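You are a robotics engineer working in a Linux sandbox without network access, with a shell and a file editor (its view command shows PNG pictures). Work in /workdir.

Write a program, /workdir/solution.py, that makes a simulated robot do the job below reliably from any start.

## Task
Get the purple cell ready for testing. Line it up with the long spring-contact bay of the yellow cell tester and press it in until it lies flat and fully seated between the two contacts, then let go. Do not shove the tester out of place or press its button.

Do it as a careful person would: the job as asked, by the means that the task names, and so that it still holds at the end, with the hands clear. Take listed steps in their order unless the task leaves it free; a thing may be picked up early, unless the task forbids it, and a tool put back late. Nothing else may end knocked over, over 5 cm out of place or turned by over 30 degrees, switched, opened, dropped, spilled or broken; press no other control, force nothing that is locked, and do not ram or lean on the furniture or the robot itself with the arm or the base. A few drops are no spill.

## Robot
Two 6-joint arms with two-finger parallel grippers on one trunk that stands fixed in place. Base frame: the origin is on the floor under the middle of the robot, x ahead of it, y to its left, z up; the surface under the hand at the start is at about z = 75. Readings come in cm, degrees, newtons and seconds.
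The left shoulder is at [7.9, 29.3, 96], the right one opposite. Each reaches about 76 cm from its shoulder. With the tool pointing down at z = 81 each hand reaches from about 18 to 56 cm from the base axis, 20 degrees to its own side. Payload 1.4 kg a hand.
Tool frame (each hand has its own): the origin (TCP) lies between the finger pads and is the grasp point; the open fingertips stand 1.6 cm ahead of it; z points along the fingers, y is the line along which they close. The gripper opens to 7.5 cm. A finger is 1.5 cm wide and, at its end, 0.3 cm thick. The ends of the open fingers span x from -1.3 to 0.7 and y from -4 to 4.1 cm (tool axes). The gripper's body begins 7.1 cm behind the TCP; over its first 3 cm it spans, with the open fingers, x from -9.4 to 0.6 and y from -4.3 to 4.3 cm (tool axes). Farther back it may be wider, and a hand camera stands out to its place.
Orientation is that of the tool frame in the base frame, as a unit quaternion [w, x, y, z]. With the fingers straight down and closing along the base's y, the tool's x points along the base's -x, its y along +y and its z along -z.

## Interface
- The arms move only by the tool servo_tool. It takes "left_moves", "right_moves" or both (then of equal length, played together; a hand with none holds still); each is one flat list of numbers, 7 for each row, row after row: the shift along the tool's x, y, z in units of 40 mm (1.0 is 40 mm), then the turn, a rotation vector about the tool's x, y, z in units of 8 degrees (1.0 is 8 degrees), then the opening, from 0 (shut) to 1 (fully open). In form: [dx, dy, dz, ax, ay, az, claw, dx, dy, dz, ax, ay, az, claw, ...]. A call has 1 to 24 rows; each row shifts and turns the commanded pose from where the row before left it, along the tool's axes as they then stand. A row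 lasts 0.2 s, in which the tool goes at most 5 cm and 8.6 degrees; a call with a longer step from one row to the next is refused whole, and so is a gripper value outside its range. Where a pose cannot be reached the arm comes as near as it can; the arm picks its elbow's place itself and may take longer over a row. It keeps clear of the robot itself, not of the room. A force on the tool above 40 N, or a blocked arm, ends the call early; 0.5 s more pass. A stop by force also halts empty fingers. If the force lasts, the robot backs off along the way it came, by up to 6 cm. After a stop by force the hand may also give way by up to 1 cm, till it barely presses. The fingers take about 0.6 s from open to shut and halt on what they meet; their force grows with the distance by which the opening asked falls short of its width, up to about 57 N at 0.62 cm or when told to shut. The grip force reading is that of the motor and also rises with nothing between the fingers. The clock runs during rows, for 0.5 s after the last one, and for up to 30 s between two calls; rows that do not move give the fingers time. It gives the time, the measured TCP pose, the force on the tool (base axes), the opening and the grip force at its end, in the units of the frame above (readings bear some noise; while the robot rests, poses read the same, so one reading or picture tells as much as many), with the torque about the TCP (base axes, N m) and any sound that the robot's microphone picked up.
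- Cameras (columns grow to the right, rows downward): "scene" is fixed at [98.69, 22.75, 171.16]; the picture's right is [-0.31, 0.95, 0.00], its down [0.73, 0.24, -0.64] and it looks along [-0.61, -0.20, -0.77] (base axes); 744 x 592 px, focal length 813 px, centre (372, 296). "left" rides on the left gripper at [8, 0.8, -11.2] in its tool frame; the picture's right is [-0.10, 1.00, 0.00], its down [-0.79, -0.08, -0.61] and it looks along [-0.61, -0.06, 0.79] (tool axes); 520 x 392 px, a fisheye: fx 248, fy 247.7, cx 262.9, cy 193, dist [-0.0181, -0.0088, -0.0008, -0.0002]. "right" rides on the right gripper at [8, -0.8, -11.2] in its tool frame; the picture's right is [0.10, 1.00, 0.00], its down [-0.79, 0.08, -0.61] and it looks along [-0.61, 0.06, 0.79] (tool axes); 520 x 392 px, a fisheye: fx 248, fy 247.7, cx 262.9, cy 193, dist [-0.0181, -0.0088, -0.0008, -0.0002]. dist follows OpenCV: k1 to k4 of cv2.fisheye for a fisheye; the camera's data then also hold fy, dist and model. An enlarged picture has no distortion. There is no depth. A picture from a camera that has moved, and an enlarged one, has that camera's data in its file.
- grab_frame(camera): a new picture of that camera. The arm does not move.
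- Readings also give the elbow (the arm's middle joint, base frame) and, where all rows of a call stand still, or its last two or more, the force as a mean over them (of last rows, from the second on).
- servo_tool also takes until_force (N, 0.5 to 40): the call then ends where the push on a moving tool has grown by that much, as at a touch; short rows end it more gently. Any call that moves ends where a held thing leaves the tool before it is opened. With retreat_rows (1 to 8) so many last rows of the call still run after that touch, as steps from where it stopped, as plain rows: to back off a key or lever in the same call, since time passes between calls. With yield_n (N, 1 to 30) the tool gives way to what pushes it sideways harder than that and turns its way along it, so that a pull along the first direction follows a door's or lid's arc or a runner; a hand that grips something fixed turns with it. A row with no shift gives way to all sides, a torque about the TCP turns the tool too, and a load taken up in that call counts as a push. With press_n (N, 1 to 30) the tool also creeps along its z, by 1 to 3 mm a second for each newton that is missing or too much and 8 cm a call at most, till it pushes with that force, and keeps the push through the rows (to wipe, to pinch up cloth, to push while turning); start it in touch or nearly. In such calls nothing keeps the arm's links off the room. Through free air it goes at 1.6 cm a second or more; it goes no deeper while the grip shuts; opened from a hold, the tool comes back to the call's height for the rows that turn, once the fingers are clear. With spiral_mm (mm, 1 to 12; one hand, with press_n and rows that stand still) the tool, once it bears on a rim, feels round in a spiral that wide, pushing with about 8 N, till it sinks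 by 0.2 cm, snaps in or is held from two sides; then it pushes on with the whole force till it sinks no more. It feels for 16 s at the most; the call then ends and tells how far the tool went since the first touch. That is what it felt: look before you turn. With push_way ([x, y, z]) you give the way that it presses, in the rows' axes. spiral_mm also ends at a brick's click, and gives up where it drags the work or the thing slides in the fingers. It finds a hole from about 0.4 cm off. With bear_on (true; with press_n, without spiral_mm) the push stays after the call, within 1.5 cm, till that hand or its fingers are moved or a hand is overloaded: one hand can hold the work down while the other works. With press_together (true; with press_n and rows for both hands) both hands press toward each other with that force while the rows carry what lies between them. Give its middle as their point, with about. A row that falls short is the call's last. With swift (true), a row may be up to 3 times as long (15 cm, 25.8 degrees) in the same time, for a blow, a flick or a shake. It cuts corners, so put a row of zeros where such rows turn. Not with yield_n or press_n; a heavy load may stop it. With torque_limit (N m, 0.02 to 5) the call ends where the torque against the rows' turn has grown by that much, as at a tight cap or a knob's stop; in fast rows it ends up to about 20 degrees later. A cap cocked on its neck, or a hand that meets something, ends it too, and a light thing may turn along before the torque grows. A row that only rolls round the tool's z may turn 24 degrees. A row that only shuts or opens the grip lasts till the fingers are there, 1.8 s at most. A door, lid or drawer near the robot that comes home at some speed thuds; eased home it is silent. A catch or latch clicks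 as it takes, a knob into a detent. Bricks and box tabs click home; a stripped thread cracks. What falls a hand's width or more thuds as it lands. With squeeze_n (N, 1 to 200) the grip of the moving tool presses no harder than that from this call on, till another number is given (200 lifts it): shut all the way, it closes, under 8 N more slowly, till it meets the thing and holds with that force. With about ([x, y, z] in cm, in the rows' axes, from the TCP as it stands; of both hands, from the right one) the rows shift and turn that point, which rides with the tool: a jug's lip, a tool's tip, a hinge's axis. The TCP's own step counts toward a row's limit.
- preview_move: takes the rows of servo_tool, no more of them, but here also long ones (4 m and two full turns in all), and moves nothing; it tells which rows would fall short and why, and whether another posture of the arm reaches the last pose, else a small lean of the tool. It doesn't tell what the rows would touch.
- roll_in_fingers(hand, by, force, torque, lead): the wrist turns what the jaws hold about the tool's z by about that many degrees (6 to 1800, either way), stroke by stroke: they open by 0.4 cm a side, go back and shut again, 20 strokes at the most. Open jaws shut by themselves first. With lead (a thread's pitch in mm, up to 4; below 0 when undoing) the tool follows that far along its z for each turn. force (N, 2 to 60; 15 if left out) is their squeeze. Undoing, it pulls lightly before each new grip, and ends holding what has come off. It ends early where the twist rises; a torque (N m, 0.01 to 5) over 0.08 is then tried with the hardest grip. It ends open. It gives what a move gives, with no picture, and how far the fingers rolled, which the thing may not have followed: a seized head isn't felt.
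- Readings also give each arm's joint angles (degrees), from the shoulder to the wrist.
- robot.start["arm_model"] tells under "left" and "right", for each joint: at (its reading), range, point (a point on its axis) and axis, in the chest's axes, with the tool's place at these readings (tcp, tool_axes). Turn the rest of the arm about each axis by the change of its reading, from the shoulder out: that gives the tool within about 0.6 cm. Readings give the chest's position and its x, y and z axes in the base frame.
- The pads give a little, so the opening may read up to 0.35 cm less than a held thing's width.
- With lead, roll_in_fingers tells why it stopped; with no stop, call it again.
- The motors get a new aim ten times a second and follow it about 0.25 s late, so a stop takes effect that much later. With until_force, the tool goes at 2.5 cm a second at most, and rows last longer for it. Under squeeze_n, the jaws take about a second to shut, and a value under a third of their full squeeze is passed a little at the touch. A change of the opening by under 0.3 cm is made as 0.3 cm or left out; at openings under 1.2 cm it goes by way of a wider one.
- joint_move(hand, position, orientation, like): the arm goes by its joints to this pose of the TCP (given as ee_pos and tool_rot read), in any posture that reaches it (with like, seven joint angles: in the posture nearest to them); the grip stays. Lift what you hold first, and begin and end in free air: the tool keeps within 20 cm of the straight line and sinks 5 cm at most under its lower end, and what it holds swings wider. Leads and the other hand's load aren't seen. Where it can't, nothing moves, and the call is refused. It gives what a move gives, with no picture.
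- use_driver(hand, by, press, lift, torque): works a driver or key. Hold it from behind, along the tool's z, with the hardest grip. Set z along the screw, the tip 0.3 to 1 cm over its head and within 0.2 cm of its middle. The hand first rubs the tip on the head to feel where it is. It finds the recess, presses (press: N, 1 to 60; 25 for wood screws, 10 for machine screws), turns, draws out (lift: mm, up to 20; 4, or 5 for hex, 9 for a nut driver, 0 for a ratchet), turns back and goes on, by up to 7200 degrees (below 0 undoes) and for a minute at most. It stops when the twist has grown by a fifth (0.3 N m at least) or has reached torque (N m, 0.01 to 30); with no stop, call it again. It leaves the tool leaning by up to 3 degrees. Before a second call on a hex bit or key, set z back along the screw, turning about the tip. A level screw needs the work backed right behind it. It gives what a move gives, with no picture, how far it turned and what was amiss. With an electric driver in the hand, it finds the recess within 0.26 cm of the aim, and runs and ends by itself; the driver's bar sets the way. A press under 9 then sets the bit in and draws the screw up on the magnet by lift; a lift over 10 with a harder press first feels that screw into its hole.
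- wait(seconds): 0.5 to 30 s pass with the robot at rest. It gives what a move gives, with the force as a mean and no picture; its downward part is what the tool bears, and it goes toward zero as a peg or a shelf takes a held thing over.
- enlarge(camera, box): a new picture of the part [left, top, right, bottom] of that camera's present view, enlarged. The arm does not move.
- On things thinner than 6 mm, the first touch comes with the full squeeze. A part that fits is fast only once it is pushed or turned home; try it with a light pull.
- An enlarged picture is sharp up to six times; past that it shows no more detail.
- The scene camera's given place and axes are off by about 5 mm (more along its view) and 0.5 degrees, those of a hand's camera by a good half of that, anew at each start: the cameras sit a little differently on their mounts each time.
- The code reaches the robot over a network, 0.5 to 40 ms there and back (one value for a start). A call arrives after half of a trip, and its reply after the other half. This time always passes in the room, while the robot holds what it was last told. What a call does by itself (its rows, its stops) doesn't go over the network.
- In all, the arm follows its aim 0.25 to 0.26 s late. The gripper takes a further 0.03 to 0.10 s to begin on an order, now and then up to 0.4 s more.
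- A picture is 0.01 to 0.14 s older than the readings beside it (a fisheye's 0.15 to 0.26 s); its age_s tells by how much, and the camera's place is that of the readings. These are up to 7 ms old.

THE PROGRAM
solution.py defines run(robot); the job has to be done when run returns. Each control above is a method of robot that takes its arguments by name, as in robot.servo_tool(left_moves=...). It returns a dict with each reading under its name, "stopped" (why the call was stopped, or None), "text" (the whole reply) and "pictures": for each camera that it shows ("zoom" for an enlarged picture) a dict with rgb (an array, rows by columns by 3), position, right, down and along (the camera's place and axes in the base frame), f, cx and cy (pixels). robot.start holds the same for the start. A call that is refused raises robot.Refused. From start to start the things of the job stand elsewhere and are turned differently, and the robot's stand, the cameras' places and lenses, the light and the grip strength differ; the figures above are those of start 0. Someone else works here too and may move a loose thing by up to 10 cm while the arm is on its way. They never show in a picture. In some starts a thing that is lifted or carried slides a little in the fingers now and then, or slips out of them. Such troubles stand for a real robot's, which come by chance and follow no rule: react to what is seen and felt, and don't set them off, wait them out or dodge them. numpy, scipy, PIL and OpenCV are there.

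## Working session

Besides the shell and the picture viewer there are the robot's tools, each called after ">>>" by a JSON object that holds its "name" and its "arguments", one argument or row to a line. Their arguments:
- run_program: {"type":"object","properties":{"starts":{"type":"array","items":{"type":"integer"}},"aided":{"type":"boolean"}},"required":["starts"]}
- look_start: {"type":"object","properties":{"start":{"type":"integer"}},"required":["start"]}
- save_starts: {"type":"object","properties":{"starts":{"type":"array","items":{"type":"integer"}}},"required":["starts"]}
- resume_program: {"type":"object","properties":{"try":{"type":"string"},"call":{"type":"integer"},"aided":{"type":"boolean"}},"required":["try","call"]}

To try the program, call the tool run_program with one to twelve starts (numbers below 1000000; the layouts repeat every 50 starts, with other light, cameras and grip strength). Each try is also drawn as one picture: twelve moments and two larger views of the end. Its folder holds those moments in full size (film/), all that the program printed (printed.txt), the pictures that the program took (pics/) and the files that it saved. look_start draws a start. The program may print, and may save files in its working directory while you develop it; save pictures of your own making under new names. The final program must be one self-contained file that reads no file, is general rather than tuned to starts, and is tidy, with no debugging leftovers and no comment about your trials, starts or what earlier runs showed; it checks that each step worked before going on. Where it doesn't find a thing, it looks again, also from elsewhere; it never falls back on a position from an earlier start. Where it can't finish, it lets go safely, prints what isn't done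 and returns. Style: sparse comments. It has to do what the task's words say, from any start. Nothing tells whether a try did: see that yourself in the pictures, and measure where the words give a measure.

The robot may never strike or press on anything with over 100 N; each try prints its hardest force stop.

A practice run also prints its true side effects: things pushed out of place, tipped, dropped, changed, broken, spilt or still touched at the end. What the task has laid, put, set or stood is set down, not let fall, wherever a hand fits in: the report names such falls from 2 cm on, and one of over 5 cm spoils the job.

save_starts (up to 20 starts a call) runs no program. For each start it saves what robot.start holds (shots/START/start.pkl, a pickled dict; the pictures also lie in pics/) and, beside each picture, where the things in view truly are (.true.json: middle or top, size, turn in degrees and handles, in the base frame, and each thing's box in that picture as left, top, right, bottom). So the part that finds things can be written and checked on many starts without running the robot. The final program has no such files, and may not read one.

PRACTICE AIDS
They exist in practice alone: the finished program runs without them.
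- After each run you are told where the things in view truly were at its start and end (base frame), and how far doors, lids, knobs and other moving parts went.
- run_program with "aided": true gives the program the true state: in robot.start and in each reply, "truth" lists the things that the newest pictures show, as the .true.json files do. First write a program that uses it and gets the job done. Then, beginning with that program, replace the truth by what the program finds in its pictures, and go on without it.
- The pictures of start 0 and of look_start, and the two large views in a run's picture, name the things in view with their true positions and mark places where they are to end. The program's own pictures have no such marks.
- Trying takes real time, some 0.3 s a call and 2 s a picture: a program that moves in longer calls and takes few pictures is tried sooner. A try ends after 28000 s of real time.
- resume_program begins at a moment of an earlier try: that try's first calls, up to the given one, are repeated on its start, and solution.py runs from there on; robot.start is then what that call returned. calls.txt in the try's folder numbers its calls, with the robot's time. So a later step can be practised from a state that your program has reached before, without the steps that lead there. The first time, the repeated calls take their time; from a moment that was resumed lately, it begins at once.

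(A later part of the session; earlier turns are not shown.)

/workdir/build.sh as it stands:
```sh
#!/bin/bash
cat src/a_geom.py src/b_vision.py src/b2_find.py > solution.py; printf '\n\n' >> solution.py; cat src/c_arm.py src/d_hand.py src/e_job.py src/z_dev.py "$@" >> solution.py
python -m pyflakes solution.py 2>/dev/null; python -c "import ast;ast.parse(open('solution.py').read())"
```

```bash
cd /workdir && cat src/b_vision.py src/b2_find.py; cat src/z_dev.py; cat check.sh
```

```text
# ---------------------------------------------------------------- pictures

class View:
    """A pinhole picture; place is the camera's pose in the base frame, as read."""

    def __init__(self, picture):
        self.rgb = np.ascontiguousarray(picture["rgb"], dtype=np.uint8)
        self.f, self.centre = picture["f"], np.array([picture["cx"], picture["cy"]]) - 0.5
        self.place = camera_pose(picture)
        self.smooth = balanced(cv2.GaussianBlur(self.rgb.astype(np.float32), (0, 0), 1.0))

    def pixels(self, points):
        return self.centre + self.f * points[..., :2] / points[..., 2:]

    def rays(self, pixels):
        return unit(np.concatenate([(pixels - self.centre) / self.f,
                                    np.ones(pixels.shape[:-1] + (1,))], -1))

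    def colours(self, pixels):
        pixels = pixels.astype(np.float32)
        return cv2.remap(self.smooth, pixels[..., 0], pixels[..., 1], cv2.INTER_LINEAR,
                         borderMode=cv2.BORDER_REPLICATE)

    def inside(self, pixels, margin=3):
        return np.all((pixels > margin) & (pixels < np.array(self.rgb.shape[1::-1]) - 1 - margin), -1)

    def on_level(self, pixels, height):
        rays = self.rays(pixels) @ self.place[:3, :3].T
        return self.place[:3, 3] + rays * ((height - self.place[2, 3]) / np.minimum(rays[..., 2:], -0.05))

    def edges(self, pixels, normals, weights, reach):
        """Offset and strength of the steepest rise in weighted colour along each normal."""
        steps = np.arange(-reach - 3, reach + 3.1, 0.5)
        line = pixels[:, None] + steps[:, None] * normals[:, None]
        side = np.stack([-normals[:, 1], normals[:, 0]], -1)[:, None]
        colours = sum(self.colours(line + k * side) for k in (-2, 0, 2)) / 3
        slope = 2 * gaussian_filter1d((colours * weights[:, None]).sum(-1), 1.5, axis=1, order=1)
        slope, steps = slope[:, 5:-5], steps[5:-5]
        peak = np.clip(slope.argmax(1), 1, len(steps) - 2)
        a, b, c = (slope[np.arange(len(peak)), peak + k] for k in (-1, 0, 1))
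        offset = steps[peak] + 0.5 * np.clip(0.5 * (a - c) / np.minimum(a - 2 * b + c, -1e-6), -1, 1)
        return offset, np.where((np.abs(offset) < reach) & self.inside(pixels), b, 0)


def camera_pose(picture):
    axes = np.column_stack([picture["right"], picture["down"], picture["along"]])
    return pose(Rotation.from_matrix(axes).as_matrix(), picture["position"])


def raw_pixels(picture, points):
    """Where points in a camera's own frame lie in its unenlarged picture."""
    across = np.maximum(np.hypot(points[:, 0], points[:, 1]), 1e-9)
    angle = np.arctan2(across, points[:, 2])
    if picture.get("model") == "fisheye":
        radius = angle * (1 + sum(k * angle ** (2 * i + 2) for i, k in enumerate(picture["dist"])))
    else:
        radius = np.tan(np.minimum(angle, 1.4))
    return [picture["cx"], picture["cy"]] + picture["f"] * points[:, :2] * (radius / across)[:, None]


def balanced(image):
    """The image without its colour cast, as judged from the dark greys of the table and the robot."""
    colours = image[::4, ::4].reshape(-1, 3)
    most, least = colours.max(1), colours.min(1)
    greys = colours[(most > 18) & (most < 130) & (least > 0.5 * most)]
    if len(greys) < 300:
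        return image
    return image / np.clip(np.median(greys / greys.mean(1, keepdims=True), 0), 0.75, 1.3)


def hue_sat_value(colours):
    hsv = cv2.cvtColor(colours.astype(np.float32), cv2.COLOR_RGB2HSV)
    return hsv[..., 0], hsv[..., 1], hsv[..., 2]


def is_purple(colours):
    h, s, v = hue_sat_value(colours)
    return (h > 247) & (h < 292) & (s > 0.3) & (s * v > 14)


def is_yellow(colours):
    h, s, v = hue_sat_value(colours)
    return (h > 30) & (h < 64) & (s > 0.48) & (v > 45)


def blobs(mask, join):
    """Pixel lists of the mask's patches, largest first; gaps up to join pixels are bridged."""
    mask = cv2.morphologyEx(mask.astype(np.uint8), cv2.MORPH_OPEN, np.ones((2, 2), np.uint8)) & mask
    size = int(join) | 1
    joined = cv2.dilate(mask, cv2.getStructuringElement(cv2.MORPH_ELLIPSE, (size, size)))
    count, labels = cv2.connectedComponents(joined)
    labels = labels * mask
    sizes = np.bincount(labels.ravel(), minlength=count)
    return [np.argwhere(labels == i)[:, ::-1].astype(float)
            for i in np.argsort(-sizes[1:])[:12] + 1 if sizes[i] >= 25]


# ---------------------------------------------------------------- the tester

def tester_edges(eye):
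    """Points on the tester's sharp edges, their directions, and the colour that rises to their left."""
    lines = []

    def box(x0, x1, y0, y1, z, weights, sides="brtl", spacing=0.12):
        corners = [(x0, y0, z), (x1, y0, z), (x1, y1, z), (x0, y1, z)]
        lines.extend((corners[i], corners[(i + 1) % 4], weights, spacing)
                     for i in range(4) if "brtl"[i] in sides)

    bright, black = (0.3, 0.4, 0.3), (-0.5, -0.5, 0)
    box(-2.4, 2.4, 4.0, 6.0, 1.26, bright)
    box(-2.6, 2.6, 3.8, 6.2, 1.22, black)
    box(-2.16, -0.72, 4.125, 5.125, 1.26, (0, -0.5, -0.5), "btl")
    box(-0.72, 0.72, 4.125, 5.125, 1.26, (0, 0, -1), "bt")
    box(0.72, 2.16, 4.125, 5.125, 1.26, (-0.6, 0, -0.4))
    box(-3.1, 0.1, 1.7, 3.0, 1.26, bright)
    box(-3.3, 0.3, 1.5, 3.2, 1.22, black)
    box(2.71, 3.19, -0.6, 0.6, POST, (1, -1, 0), spacing=0.05)
    box(-3.19, -2.71, -0.6, 0.6, POST, (-1, 0, 1), "bt", 0.05)
    box(-3.135, -2.765, -0.06, 0.06, POST, (0.5, 0.5, 0), spacing=0.04)
    box(2.765, 3.135, -0.06, 0.06, POST, (0, 0.5, 0.5), "lr", 0.04)
    box(2.89, 3.01, -0.185, 0.185, POST, (0, 0.5, 0.5), "bt", 0.04)
    for low, high in ((0.81, 1.04), (-1.04, -0.81)):
        box(-2.5, 2.5, low, high, DECK if eye[1] < low else RAIL, black, "b", 0.2)
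        box(-2.5, 2.5, low, high, DECK if eye[1] > high else RAIL, black, "t", 0.2)
    out = []
    for a, b, weights, spacing in lines:
        a, b = np.array(a), np.array(b)
        shares = np.linspace(0, 1, max(2, int(np.linalg.norm(b - a) / spacing)) + 2)[1:-1]
        out += [(a + s * (b - a), unit(b - a), weights) for s in shares]
    return [np.array(column, float) for column in zip(*out)]


def tester_plan(scale):
    """Top view of the tester, 9 cm square about (0, 2.5), as maps of yellow, pale, red and green."""
    plan = np.zeros((9 * scale, 9 * scale, 4), np.float32)
    for x0, x1, y0, y1, colour in (
            (-3.8, 3.8, -1.5, 3.7, 0), (-3, 3, 3.7, 6.6, 0), (-2.6, 2.6, 3.8, 6.2, None),
            (-2.4, 2.4, 4, 6, 1), (-2.16, -0.72, 4.1, 5.1, 2), (-0.72, 0.72, 4.1, 5.1, 0),
            (0.72, 2.16, 4.1, 5.1, 3), (-3.3, 0.3, 1.5, 3.2, None), (-3.1, 0.1, 1.7, 3, 1),
            (1.4, 2.6, 1.9, 3.1, None), (-3.2, 3.2, -1.05, 1.05, None), (-2.6, 2.6, -0.75, 0.75, 0)):
        patch = plan[round((7 - y1) * scale):round((7 - y0) * scale),
                     round((x0 + 4.5) * scale):round((x1 + 4.5) * scale)]
        patch[:] = 0 if colour is None else np.eye(4)[colour]
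    return plan - plan.mean((0, 1))


def match_tester(view, guess, angles, sizes, scale=10):
    """Rough pose of the tester in the camera's frame: the best match of its plan near a guess."""
    middle = np.array([0, 2.5, DECK])
    steps = (np.arange(15 * scale) + 0.5) / scale - 7.5
    x, y = np.meshgrid(steps, -steps)
    pixels = view.pixels(apply(guess, np.stack([x, y, 0 * x], -1) + middle))
    colours = view.colours(pixels) * view.inside(pixels, 0)[..., None]
    h, s, v = hue_sat_value(colours)
    yellow = is_yellow(colours)
    if yellow.sum() < 3 * scale ** 2:
        return None
    light = np.percentile(v[yellow], 60)
    maps = np.stack([yellow, (s < 0.3) & (v > 0.7 * light), ((h < 18) | (h > 340)) & (s > 0.4) & (v > 45),
                     (h > 105) & (h < 175) & (s > 0.33) & (v > 40)], -1).astype(np.float32)
    plan, best = tester_plan(scale), None
    half = (len(steps) - 1) / 2
    for angle in angles:
        for size in sizes:
            warp = cv2.getRotationMatrix2D((half, half), -angle, size)
            scores = cv2.matchTemplate(cv2.warpAffine(maps, warp, maps.shape[:2]), plan, cv2.TM_CCORR)
            _, score, _, corner = cv2.minMaxLoc(scores)
            if best is None or score > best[0]:
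                spot = cv2.invertAffineTransform(warp) @ [*(np.array(corner) + (len(plan) - 1) / 2), 1]
                best = score, angle, size, (spot - half) / scale
    _, angle, size, (dx, dy) = best
    R = guess[:3, :3] @ turn(np.radians(angle) * UP)
    return pose(R, size * apply(guess, middle + [dx, -dy, 0]) - R @ middle)


def fit_tester(view, guess, tilt_doubt):
    """Pose of the tester in the camera's frame from its edges, and how many of them agree."""
    T, per_cm = guess, view.f / guess[2, 3]
    for reach in (0.3, 0.2, 0.12, 0.06, 0.04, 0.03):
        reach = max(2.5, reach * per_cm)
        points, directions, weights = tester_edges(inverse(T)[:3, 3])
        pixels = view.pixels(apply(T, points))
        along = unit(view.pixels(apply(T, points + 0.01 * directions)) - pixels)
        normals = np.stack([along[:, 1], -along[:, 0]], -1)
        offset, strength = view.edges(pixels, normals, weights, reach)
        good = strength > max(3.0, 0.15 * np.percentile(strength, 90))
        if good.sum() < 30:
            return T, 0
        points, normals, found = points[good], normals[good], (pixels + offset[:, None] * normals)[good]
        scale = max(0.5, reach / 6)

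        def misses(x):
            trial = T @ pose(turn(x[3:]), x[:3])
            off = ((view.pixels(apply(trial, points)) - found) * normals).sum(1)
            return np.r_[softened(off, scale), scale * (guess[:3, 2] @ trial[:3, :2]) / np.radians(tilt_doubt)]

        fit = least_squares(misses, np.zeros(6), method="lm", x_scale=[1, 1, 1, 0.2, 0.2, 0.2], max_nfev=150)
        T = T @ pose(turn(fit.x[3:]), fit.x[:3])
    return T, int((np.abs(fit.fun[:-2]) < 0.65).sum())


def softened(misses, scale):
    """Residuals whose squares add up to a Cauchy loss."""
    return np.sign(misses) * scale * np.sqrt(np.log1p((misses / scale) ** 2))


# ---------------------------------------------------------------- the cell

class Rod:
    """The middle of the cell's purple body and the direction of its axis."""

    def __init__(self, middle, axis):
        self.middle, self.axis = np.asarray(middle, float), unit(np.asarray(axis, float))

    def seen_from(self, T):
        return Rod(apply(T, self.middle), T[:3, :3] @ self.axis)

    def toward(self, direction):
        return Rod(self.middle, self.axis if self.axis @ direction >= 0 else -self.axis)

    def across(self):
        """Unit vectors across the axis: toward the frame's origin, and to the side."""
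        near = unit(self.axis * (self.middle @ self.axis) - self.middle)
        return near, np.cross(self.axis, near)

    def changed(self, x):
        near, side = self.across()
        return Rod(self.middle + x[:3], self.axis + x[3] * near + x[4] * side)


def cell_outline(rod, faces=True):
    """Points and normals round the outline of a cell given in the camera's frame, with or without its end faces."""
    near, side = rod.across()
    limb = np.arccos(min(0.9, CELL_R / max(-(rod.middle @ near), 1e-6)))
    inner_half, inner_r = CELL_HALF - CELL_ROUND, CELL_R - CELL_ROUND
    points, normals = [], []
    for sign in (-1, 1):
        normal = np.cos(limb) * near + sign * np.sin(limb) * side
        points.append(rod.middle + np.outer(np.linspace(-2.25, 2.25, 46), rod.axis) + CELL_R * normal)
        normals.append(np.tile(normal, (46, 1)))
        end, out = rod.middle + sign * inner_half * rod.axis, sign * rod.axis
        beyond = faces and end @ out < 0
        angles = np.linspace(limb, 2 * np.pi - limb, 32) if beyond else np.linspace(-limb, limb, 32)
        radial = np.outer(np.cos(angles[1:-1]), near) + np.outer(np.sin(angles[1:-1]), side)
        rim = end + inner_r * radial
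        height = np.abs((rim * radial).sum(1, keepdims=True) + CELL_ROUND)
        normal = unit(radial * np.maximum(-end @ out if beyond else end @ out, 0.3 * height) + height * out)
        points.append(rim + CELL_ROUND * normal)
        normals.append(normal)
    return np.vstack(points), np.vstack(normals)


def fit_hull(view, patch, rod, prior):
    """The cell in the camera's frame, roughly, from the hull of its purple patch."""
    angles = np.linspace(0, 2 * np.pi, 72, endpoint=False)
    directions = np.array([np.cos(angles), np.sin(angles)])
    hull = cv2.convexHull(patch.astype(np.float32))[:, 0]
    extent, whole = (hull @ directions).max(0), view.inside(hull[(hull @ directions).argmax(0)], 1)
    per_cm = view.f / rod.middle[2]
    for scale in (0.5 * per_cm, 0.06 * per_cm):
        def misses(x):
            trial = rod.changed(x)
            off = (view.pixels(cell_outline(trial)[0]) @ directions).max(0) - extent
            return np.r_[softened(off * whole, scale), 0.3 * max(scale, 0.25 * per_cm) * prior(trial)]

        rod = rod.changed(least_squares(misses, np.zeros(5), method="lm", max_nfev=200).x)
    return rod


def fit_edges(view, rod, prior, faces, reaches):
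    """The cell in the camera's frame from its edges, and the share of its outline that agrees."""
    per_cm = view.f / rod.middle[2]
    for reach in reaches:
        reach = max(2.5, reach * per_cm)
        points, outward = cell_outline(rod, faces)
        pixels = view.pixels(points)
        normals = unit(view.pixels(points - 0.01 * outward) - pixels)
        offset, strength = view.edges(pixels, normals, np.tile([0.2, -1, 0.8], (len(pixels), 1)), reach)
        found = pixels + offset[:, None] * normals
        good = (strength > 1.5) & is_purple(view.colours((found + 3.5 * normals)[None]))[0]
        if good.sum() < 20:
            return rod, 0.0
        scale = max(0.7, reach / 6)

        def misses(x):
            trial = rod.changed(x)
            off = ((view.pixels(cell_outline(trial, faces)[0]) - found) * normals).sum(1)
            return np.r_[softened(off * good, scale), 1.5 * scale * prior(trial)]

        fit = least_squares(misses, np.zeros(5), method="lm", max_nfev=200)
        rod = rod.changed(fit.x)
    agreeing = (good & (np.abs(fit.fun[:len(good)]) < 1.0)).reshape(2, -1)
    return rod, float(agreeing.mean() - 0.15 * (agreeing[:, 46:].sum(1) < 5).sum())


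def fit_cell(view, patch, guess, side, doubts, faces=True):
    """The cell in the base frame and the share of its outline that agrees.

    The doubts of the guess are those of its place lengthwise, to the side and upward, and of its
    direction to the side and upward.
    """
    frame = np.array([guess.axis, side, np.cross(guess.axis, side)]) @ view.place[:3, :3]
    first = guess.seen_from(inverse(view.place))

    def prior(rod):
        return np.r_[frame @ (rod.middle - first.middle), frame[1:] @ rod.axis] / doubts

    fits = [fit_edges(view, fit_hull(view, patch, first, prior), prior, faces, (0.14, 0.08, 0.05, 0.04)),
            fit_edges(view, first, prior, faces, (0.3, 0.14, 0.08, 0.05, 0.04))]
    fits = [(rod, share * (np.abs(prior(rod)).max() < 4)) for rod, share in fits]
    rod, share = max(fits, key=lambda fit: fit[1] - 0.003 * np.sum(prior(fit[0]) ** 2))
    return rod.seen_from(view.place).toward(guess.axis), share


def lying_cells(view, height):
    """Purple patches of about a cell's size, each with the rod it would be at that height."""
    per_cm = view.f / np.linalg.norm(view.on_level(np.array(view.rgb.shape[1::-1]) / 2, height) - view.place[:3, 3])
    found = []
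    for patch in blobs(is_purple(view.smooth), max(3, 0.25 * per_cm)):
        spots = view.on_level(cv2.convexHull(patch.astype(np.float32))[:, 0], height)
        box = cv2.minAreaRect(spots[:, :2].astype(np.float32))
        corners = cv2.boxPoints(box)
        axis = max(corners[1] - corners[0], corners[2] - corners[1], key=np.linalg.norm)
        filled = len(patch) / max(cv2.contourArea(cv2.convexHull(patch.astype(np.float32))), 1)
        if 3.2 < max(box[1]) < 8 and 0.8 < min(box[1]) < 3.2 and filled > 0.45:
            found.append((patch, Rod([*box[0], height], [*axis, 0])))
    return found




def find_tester(view, guess, turns):
    """The tester's pose in the base frame, looked for near a guess and within so many degrees of its turn."""
    T = inverse(view.place) @ guess
    if turns > 12:
        T = match_tester(view, T, range(-turns, turns, 10), (0.92, 1, 1.08), scale=5)
    if T is not None:
        T = match_tester(view, T, range(-9, 10, 3), (0.94, 1, 1.06))
    if T is None:
        return None
    T, agreeing = fit_tester(view, T, 5)
    log('  tester n', agreeing)
    return view.place @ T if agreeing > 280 and (view.place @ T)[2, 2] > 0.97 else None


def yellow_spots(view):
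    """Guesses at the tester's pose, one for each large yellow patch."""
    spots = [view.on_level(patch.mean(0), TABLE + DECK) for patch in blobs(is_yellow(view.smooth), 9)[:4]]
    return [pose(p=spot - [0, 2.5, DECK]) for spot in spots]


def loose_cell(view, height):
    """The cell in the base frame, lying about level at about this height, or None."""
    for patch, guess in lying_cells(view, height):
        if view.inside(patch, 2).all():
            rod, share = fit_cell(view, patch, guess, np.cross(UP, guess.axis), (9, 9, 3, 1, 0.1))
            log('  loose share', round(share, 2))
            if share > 0.45:
                return rod
    return None


def expected_cell(view, guess, side, doubts, faces=True):
    """The cell in the base frame near a good guess, and the share of it seen; shade may split its patch."""
    rod = guess.seen_from(inverse(view.place))
    per_cm = view.f / rod.middle[2]
    line = view.pixels(rod.middle + np.outer(np.linspace(-2.2, 2.2, 12), rod.axis))
    patches = [patch for patch in blobs(is_purple(view.smooth), 0.2 * per_cm)
               if len(patch) > 0.08 * per_cm ** 2 and np.linalg.norm(line - patch.mean(0), axis=1).min() < 2 * per_cm]
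    if sum(map(len, patches)) < 1.2 * per_cm ** 2:
        return guess, 0.0
    return fit_cell(view, np.vstack(patches), guess, unit(side - guess.axis * (side @ guess.axis)), doubts, faces)


def plus_ahead(view, rod):
    """Above zero if the axis points to the plus end, which has a groove and toward which the print runs."""
    seen = rod.seen_from(inverse(view.place))
    along, angles = np.arange(-2.6, 2.601, 0.02), np.radians(np.arange(-60, 61, 3))
    ring = CELL_R * np.column_stack([np.cos(angles), np.sin(angles)]) @ seen.across()
    skin = view.colours(view.pixels(seen.middle + ring[:, None] + along[:, None] * seen.axis))
    light = np.log(skin.mean(-1) + 5)
    ripple = np.median(np.abs(gaussian_filter1d(light, 1, axis=1) - gaussian_filter1d(light, 3, axis=1)), 0)
    ahead, behind = (ripple[np.abs(along - end) < 0.11].mean() + 0.001 for end in (2.14, -2.14))

    pale = skin[..., 1] / (skin[..., 2] + 10)
    ink = np.clip(pale - np.percentile(pale[:, np.abs(along) < 2.2], 30, axis=1, keepdims=True), 0, 0.3)
    ink = (ink - cv2.morphologyEx(ink, cv2.MORPH_OPEN, np.ones((1, 17))))[:, np.abs(along) < 2.05]
    ink = np.pad(cv2.blur(ink, (9, 3)), ((20, 20), (0, 0))).astype(np.float32)
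    span = along[np.abs(along) < 1.91]
    words = np.zeros((33, len(span)), np.float32)
    for row, first, last in ((4, -1.58, -0.02), (4, 0.35, 1.08), (4, 1.27, 1.65), (18, -1.1, -0.22), (18, -0.05, 1.1)):
        words[row:row + 11, (span > first) & (span < last)] = 1
    words = (words - words.mean()) / np.linalg.norm(words - words.mean()) / (np.linalg.norm(ink) + 1)
    forth, back = (cv2.matchTemplate(ink, pattern.astype(np.float32), cv2.TM_CCORR).max()
                   for pattern in (words, words[::-1, ::-1]))
    POL(view, rod, np.log(ahead / behind), 6 * (forth - back))
    return np.log(ahead / behind) + 6 * (forth - back)


def bare_places(view, cell, screens):
    """Places on the bare table round the cell, with room for the fingers; near and roomy ones first.

    The screens are balls, each a centre and a radius, that may hide the table.
    """
    steps = np.arange(-100, 101) / 4
    x, y = np.meshgrid(steps, steps)
    grid, eye = cell.middle * [1, 1, 0] + np.stack([x, y, TABLE + 0 * x], -1), view.place[:3, 3]
    points, rays = apply(inverse(view.place), grid), unit(grid - eye)
    pixels = view.pixels(points)
    seen = view.inside(pixels) & (points[..., 2] > 0)
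    for centre, radius in screens:
        if np.linalg.norm(centre - eye) > radius:
            seen &= rays @ (centre - eye) < np.sqrt(np.sum((centre - eye) ** 2) - radius ** 2)
    colours = view.colours(pixels)
    light = cv2.GaussianBlur(np.log(colours + 25), (0, 0), 0.8)
    rough = np.hypot(*np.gradient(light, axis=(0, 1))).max(-1) > 0.1
    own = cv2.dilate((is_purple(colours) & (np.hypot(x, y) < 9)).astype(np.uint8), np.ones((11, 11))) > 0
    room = cv2.distanceTransform((~rough & seen | own).astype(np.uint8), cv2.DIST_L2, 5) / 4
    labels = cv2.connectedComponents((room > 1.5).astype(np.uint8))[1]
    home = np.bincount(labels[own & (abs(x) <= 4) & (abs(y) <= 4)], minlength=2)[1:]
    fit = (labels == home.argmax() + 1) & home.any() & (room > 3.5) & (x % 2 == 0) & (y % 2 == 0)
    return grid[fit][np.argsort((np.hypot(x, y) - 4 * np.minimum(room, 7))[fit])] + CELL_R * UP


# ---- development hooks
np.set_printoptions(precision=2, suppress=True, linewidth=220)
OFFSET = np.zeros(3)
STATE = {}
_LOG = []
def log(*a):
    _LOG.append(' '.join(str(x) for x in a))
    open('log.txt', 'a').write(f"[{STATE.get('n', 0)}] " + _LOG[-1] + '\n')
HANDS = {}
_init = Hand.__init__
def _new(s, r, n): _init(s, r, n); HANDS[n] = s
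Hand.__init__ = _new
class Spy:
    def __init__(s, r):
        s._r = r; s.start = r.start; s.Refused = r.Refused; s.note(r.start); STATE['n'] = 0
        if not all(k in (r.start.get('pictures') or {}) for k in ('left', 'right', 'scene')):
            s.start = dict(r.start); s.start['pictures'] = {}
            for k in ('left', 'right', 'scene'):
                o = r.grab_frame(camera=k); s.start['pictures'][k] = o['pictures'][k]; s.note(o)
    def note(s, o):
        for t in o.get('truth') or []:
            if t['name'] == 'lithium cell' and (('cell' not in STATE and abs(t['centre'][2] - 75.7) < .06) or 'cell' in STATE and s.mine(t, o)):
                STATE['cell'] = t
            if t['name'] == 'tester bay': STATE['bay'] = t
    def mine(s, t, o):
        others = [u for u in o['truth'] if u['name'] in ('remote control', 'cell tray')]
        STATE.setdefault('others', {}).update({u['name']: u['centre'] for u in others})
        b = np.array(STATE['bay']['top'][:2]) if 'bay' in STATE else np.array([50, 4])
        if 'b0' not in STATE: STATE['b0'] = b
        return all(np.linalg.norm(np.array(t['centre'][:2]) - STATE['b0'] - d) > 1.5 for d in ([-9.5, -26.3], [-26.9, -46]))
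    def __getattr__(s, k):
        f = getattr(s._r, k)
        def call(**a):
            STATE['n'] += 1
            o = f(**a); s.note(o)
            if k in ('servo_tool', 'joint_move'):
                n = a.get('hand') or ('left' if 'left_moves' in a else 'right'); h = HANDS.get(n)
                if h is not None:
                    old = h.reading; h.reading = o; g = gap(h.tool, h.aim)
                    open('trace.txt', 'a').write(f"[{STATE['n']}] {n[0]} t {o['t']} aim {h.aim[:3,3]} gap {g[:3]} {np.degrees(g[3:])} q {np.degrees(h.joints)} F {o[n + '_ft_force']} w {h.width} {o.get('heard') or ''} {TRUE()}\n"); h.reading = old
            if o.get('stopped'): log('STOPPED', o['stopped'], o.get('heard'))
            return o
        return call
def TRUE():
    if 'cell' not in STATE or 'bay' not in STATE: return ''
    c, b = STATE['cell'], STATE['bay']
    d = (np.array(c['centre']) - [*b['top'][:2], 75]) @ turn(UP * np.radians(b['yaw']))
    return f"TRUE {d} yaw {c['yaw']} bay {b['top'][:2]} {b['yaw']} top {b['top'][2]}"
DEBUG = {}
def POL(view, rod, groove, text):
    s = 0
    if 'cell' in STATE:
        a = np.radians(STATE['cell']['yaw']); s = np.sign(rod.axis @ [np.cos(a), np.sin(a), 0])
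        import pickle
        if s * (groove + text) < 0.7:
            pickle.dump(dict(rgb=view.rgb, f=view.f, centre=view.centre, place=view.place, middle=rod.middle, axis=rod.axis, sign=s), open(f"pol_{STATE['n']:03d}.pkl", 'wb'))
    log(f'  POL {"true" if s else "raw"} groove {(s or 1) * groove:.2f} text {(s or 1) * text:.2f}')
_run = run
def run(robot):
    import traceback
    try:
        _run(Spy(robot))
    except Exception:
        log(traceback.format_exc()); print(traceback.format_exc()[-600:])
    print(TRUE())
import builtins
def print(*a): builtins.print(' '.join(map(str, a))[:110])
python summ.py $1; python shove.py $1; python lift.py $1; python slides.py $1 | grep -v "left the tool; the commanded pose is now the measured one No*n*e*$"; grep -l Traceback runs/$1_*/log.txt; date
```

```bash
cd /workdir && ./build.sh && tail -5 solution.py
```

```text
    except Exception:
        log(traceback.format_exc()); print(traceback.format_exc()[-600:])
    print(TRUE())
import builtins
def print(*a): builtins.print(' '.join(map(str, a))[:110])
```

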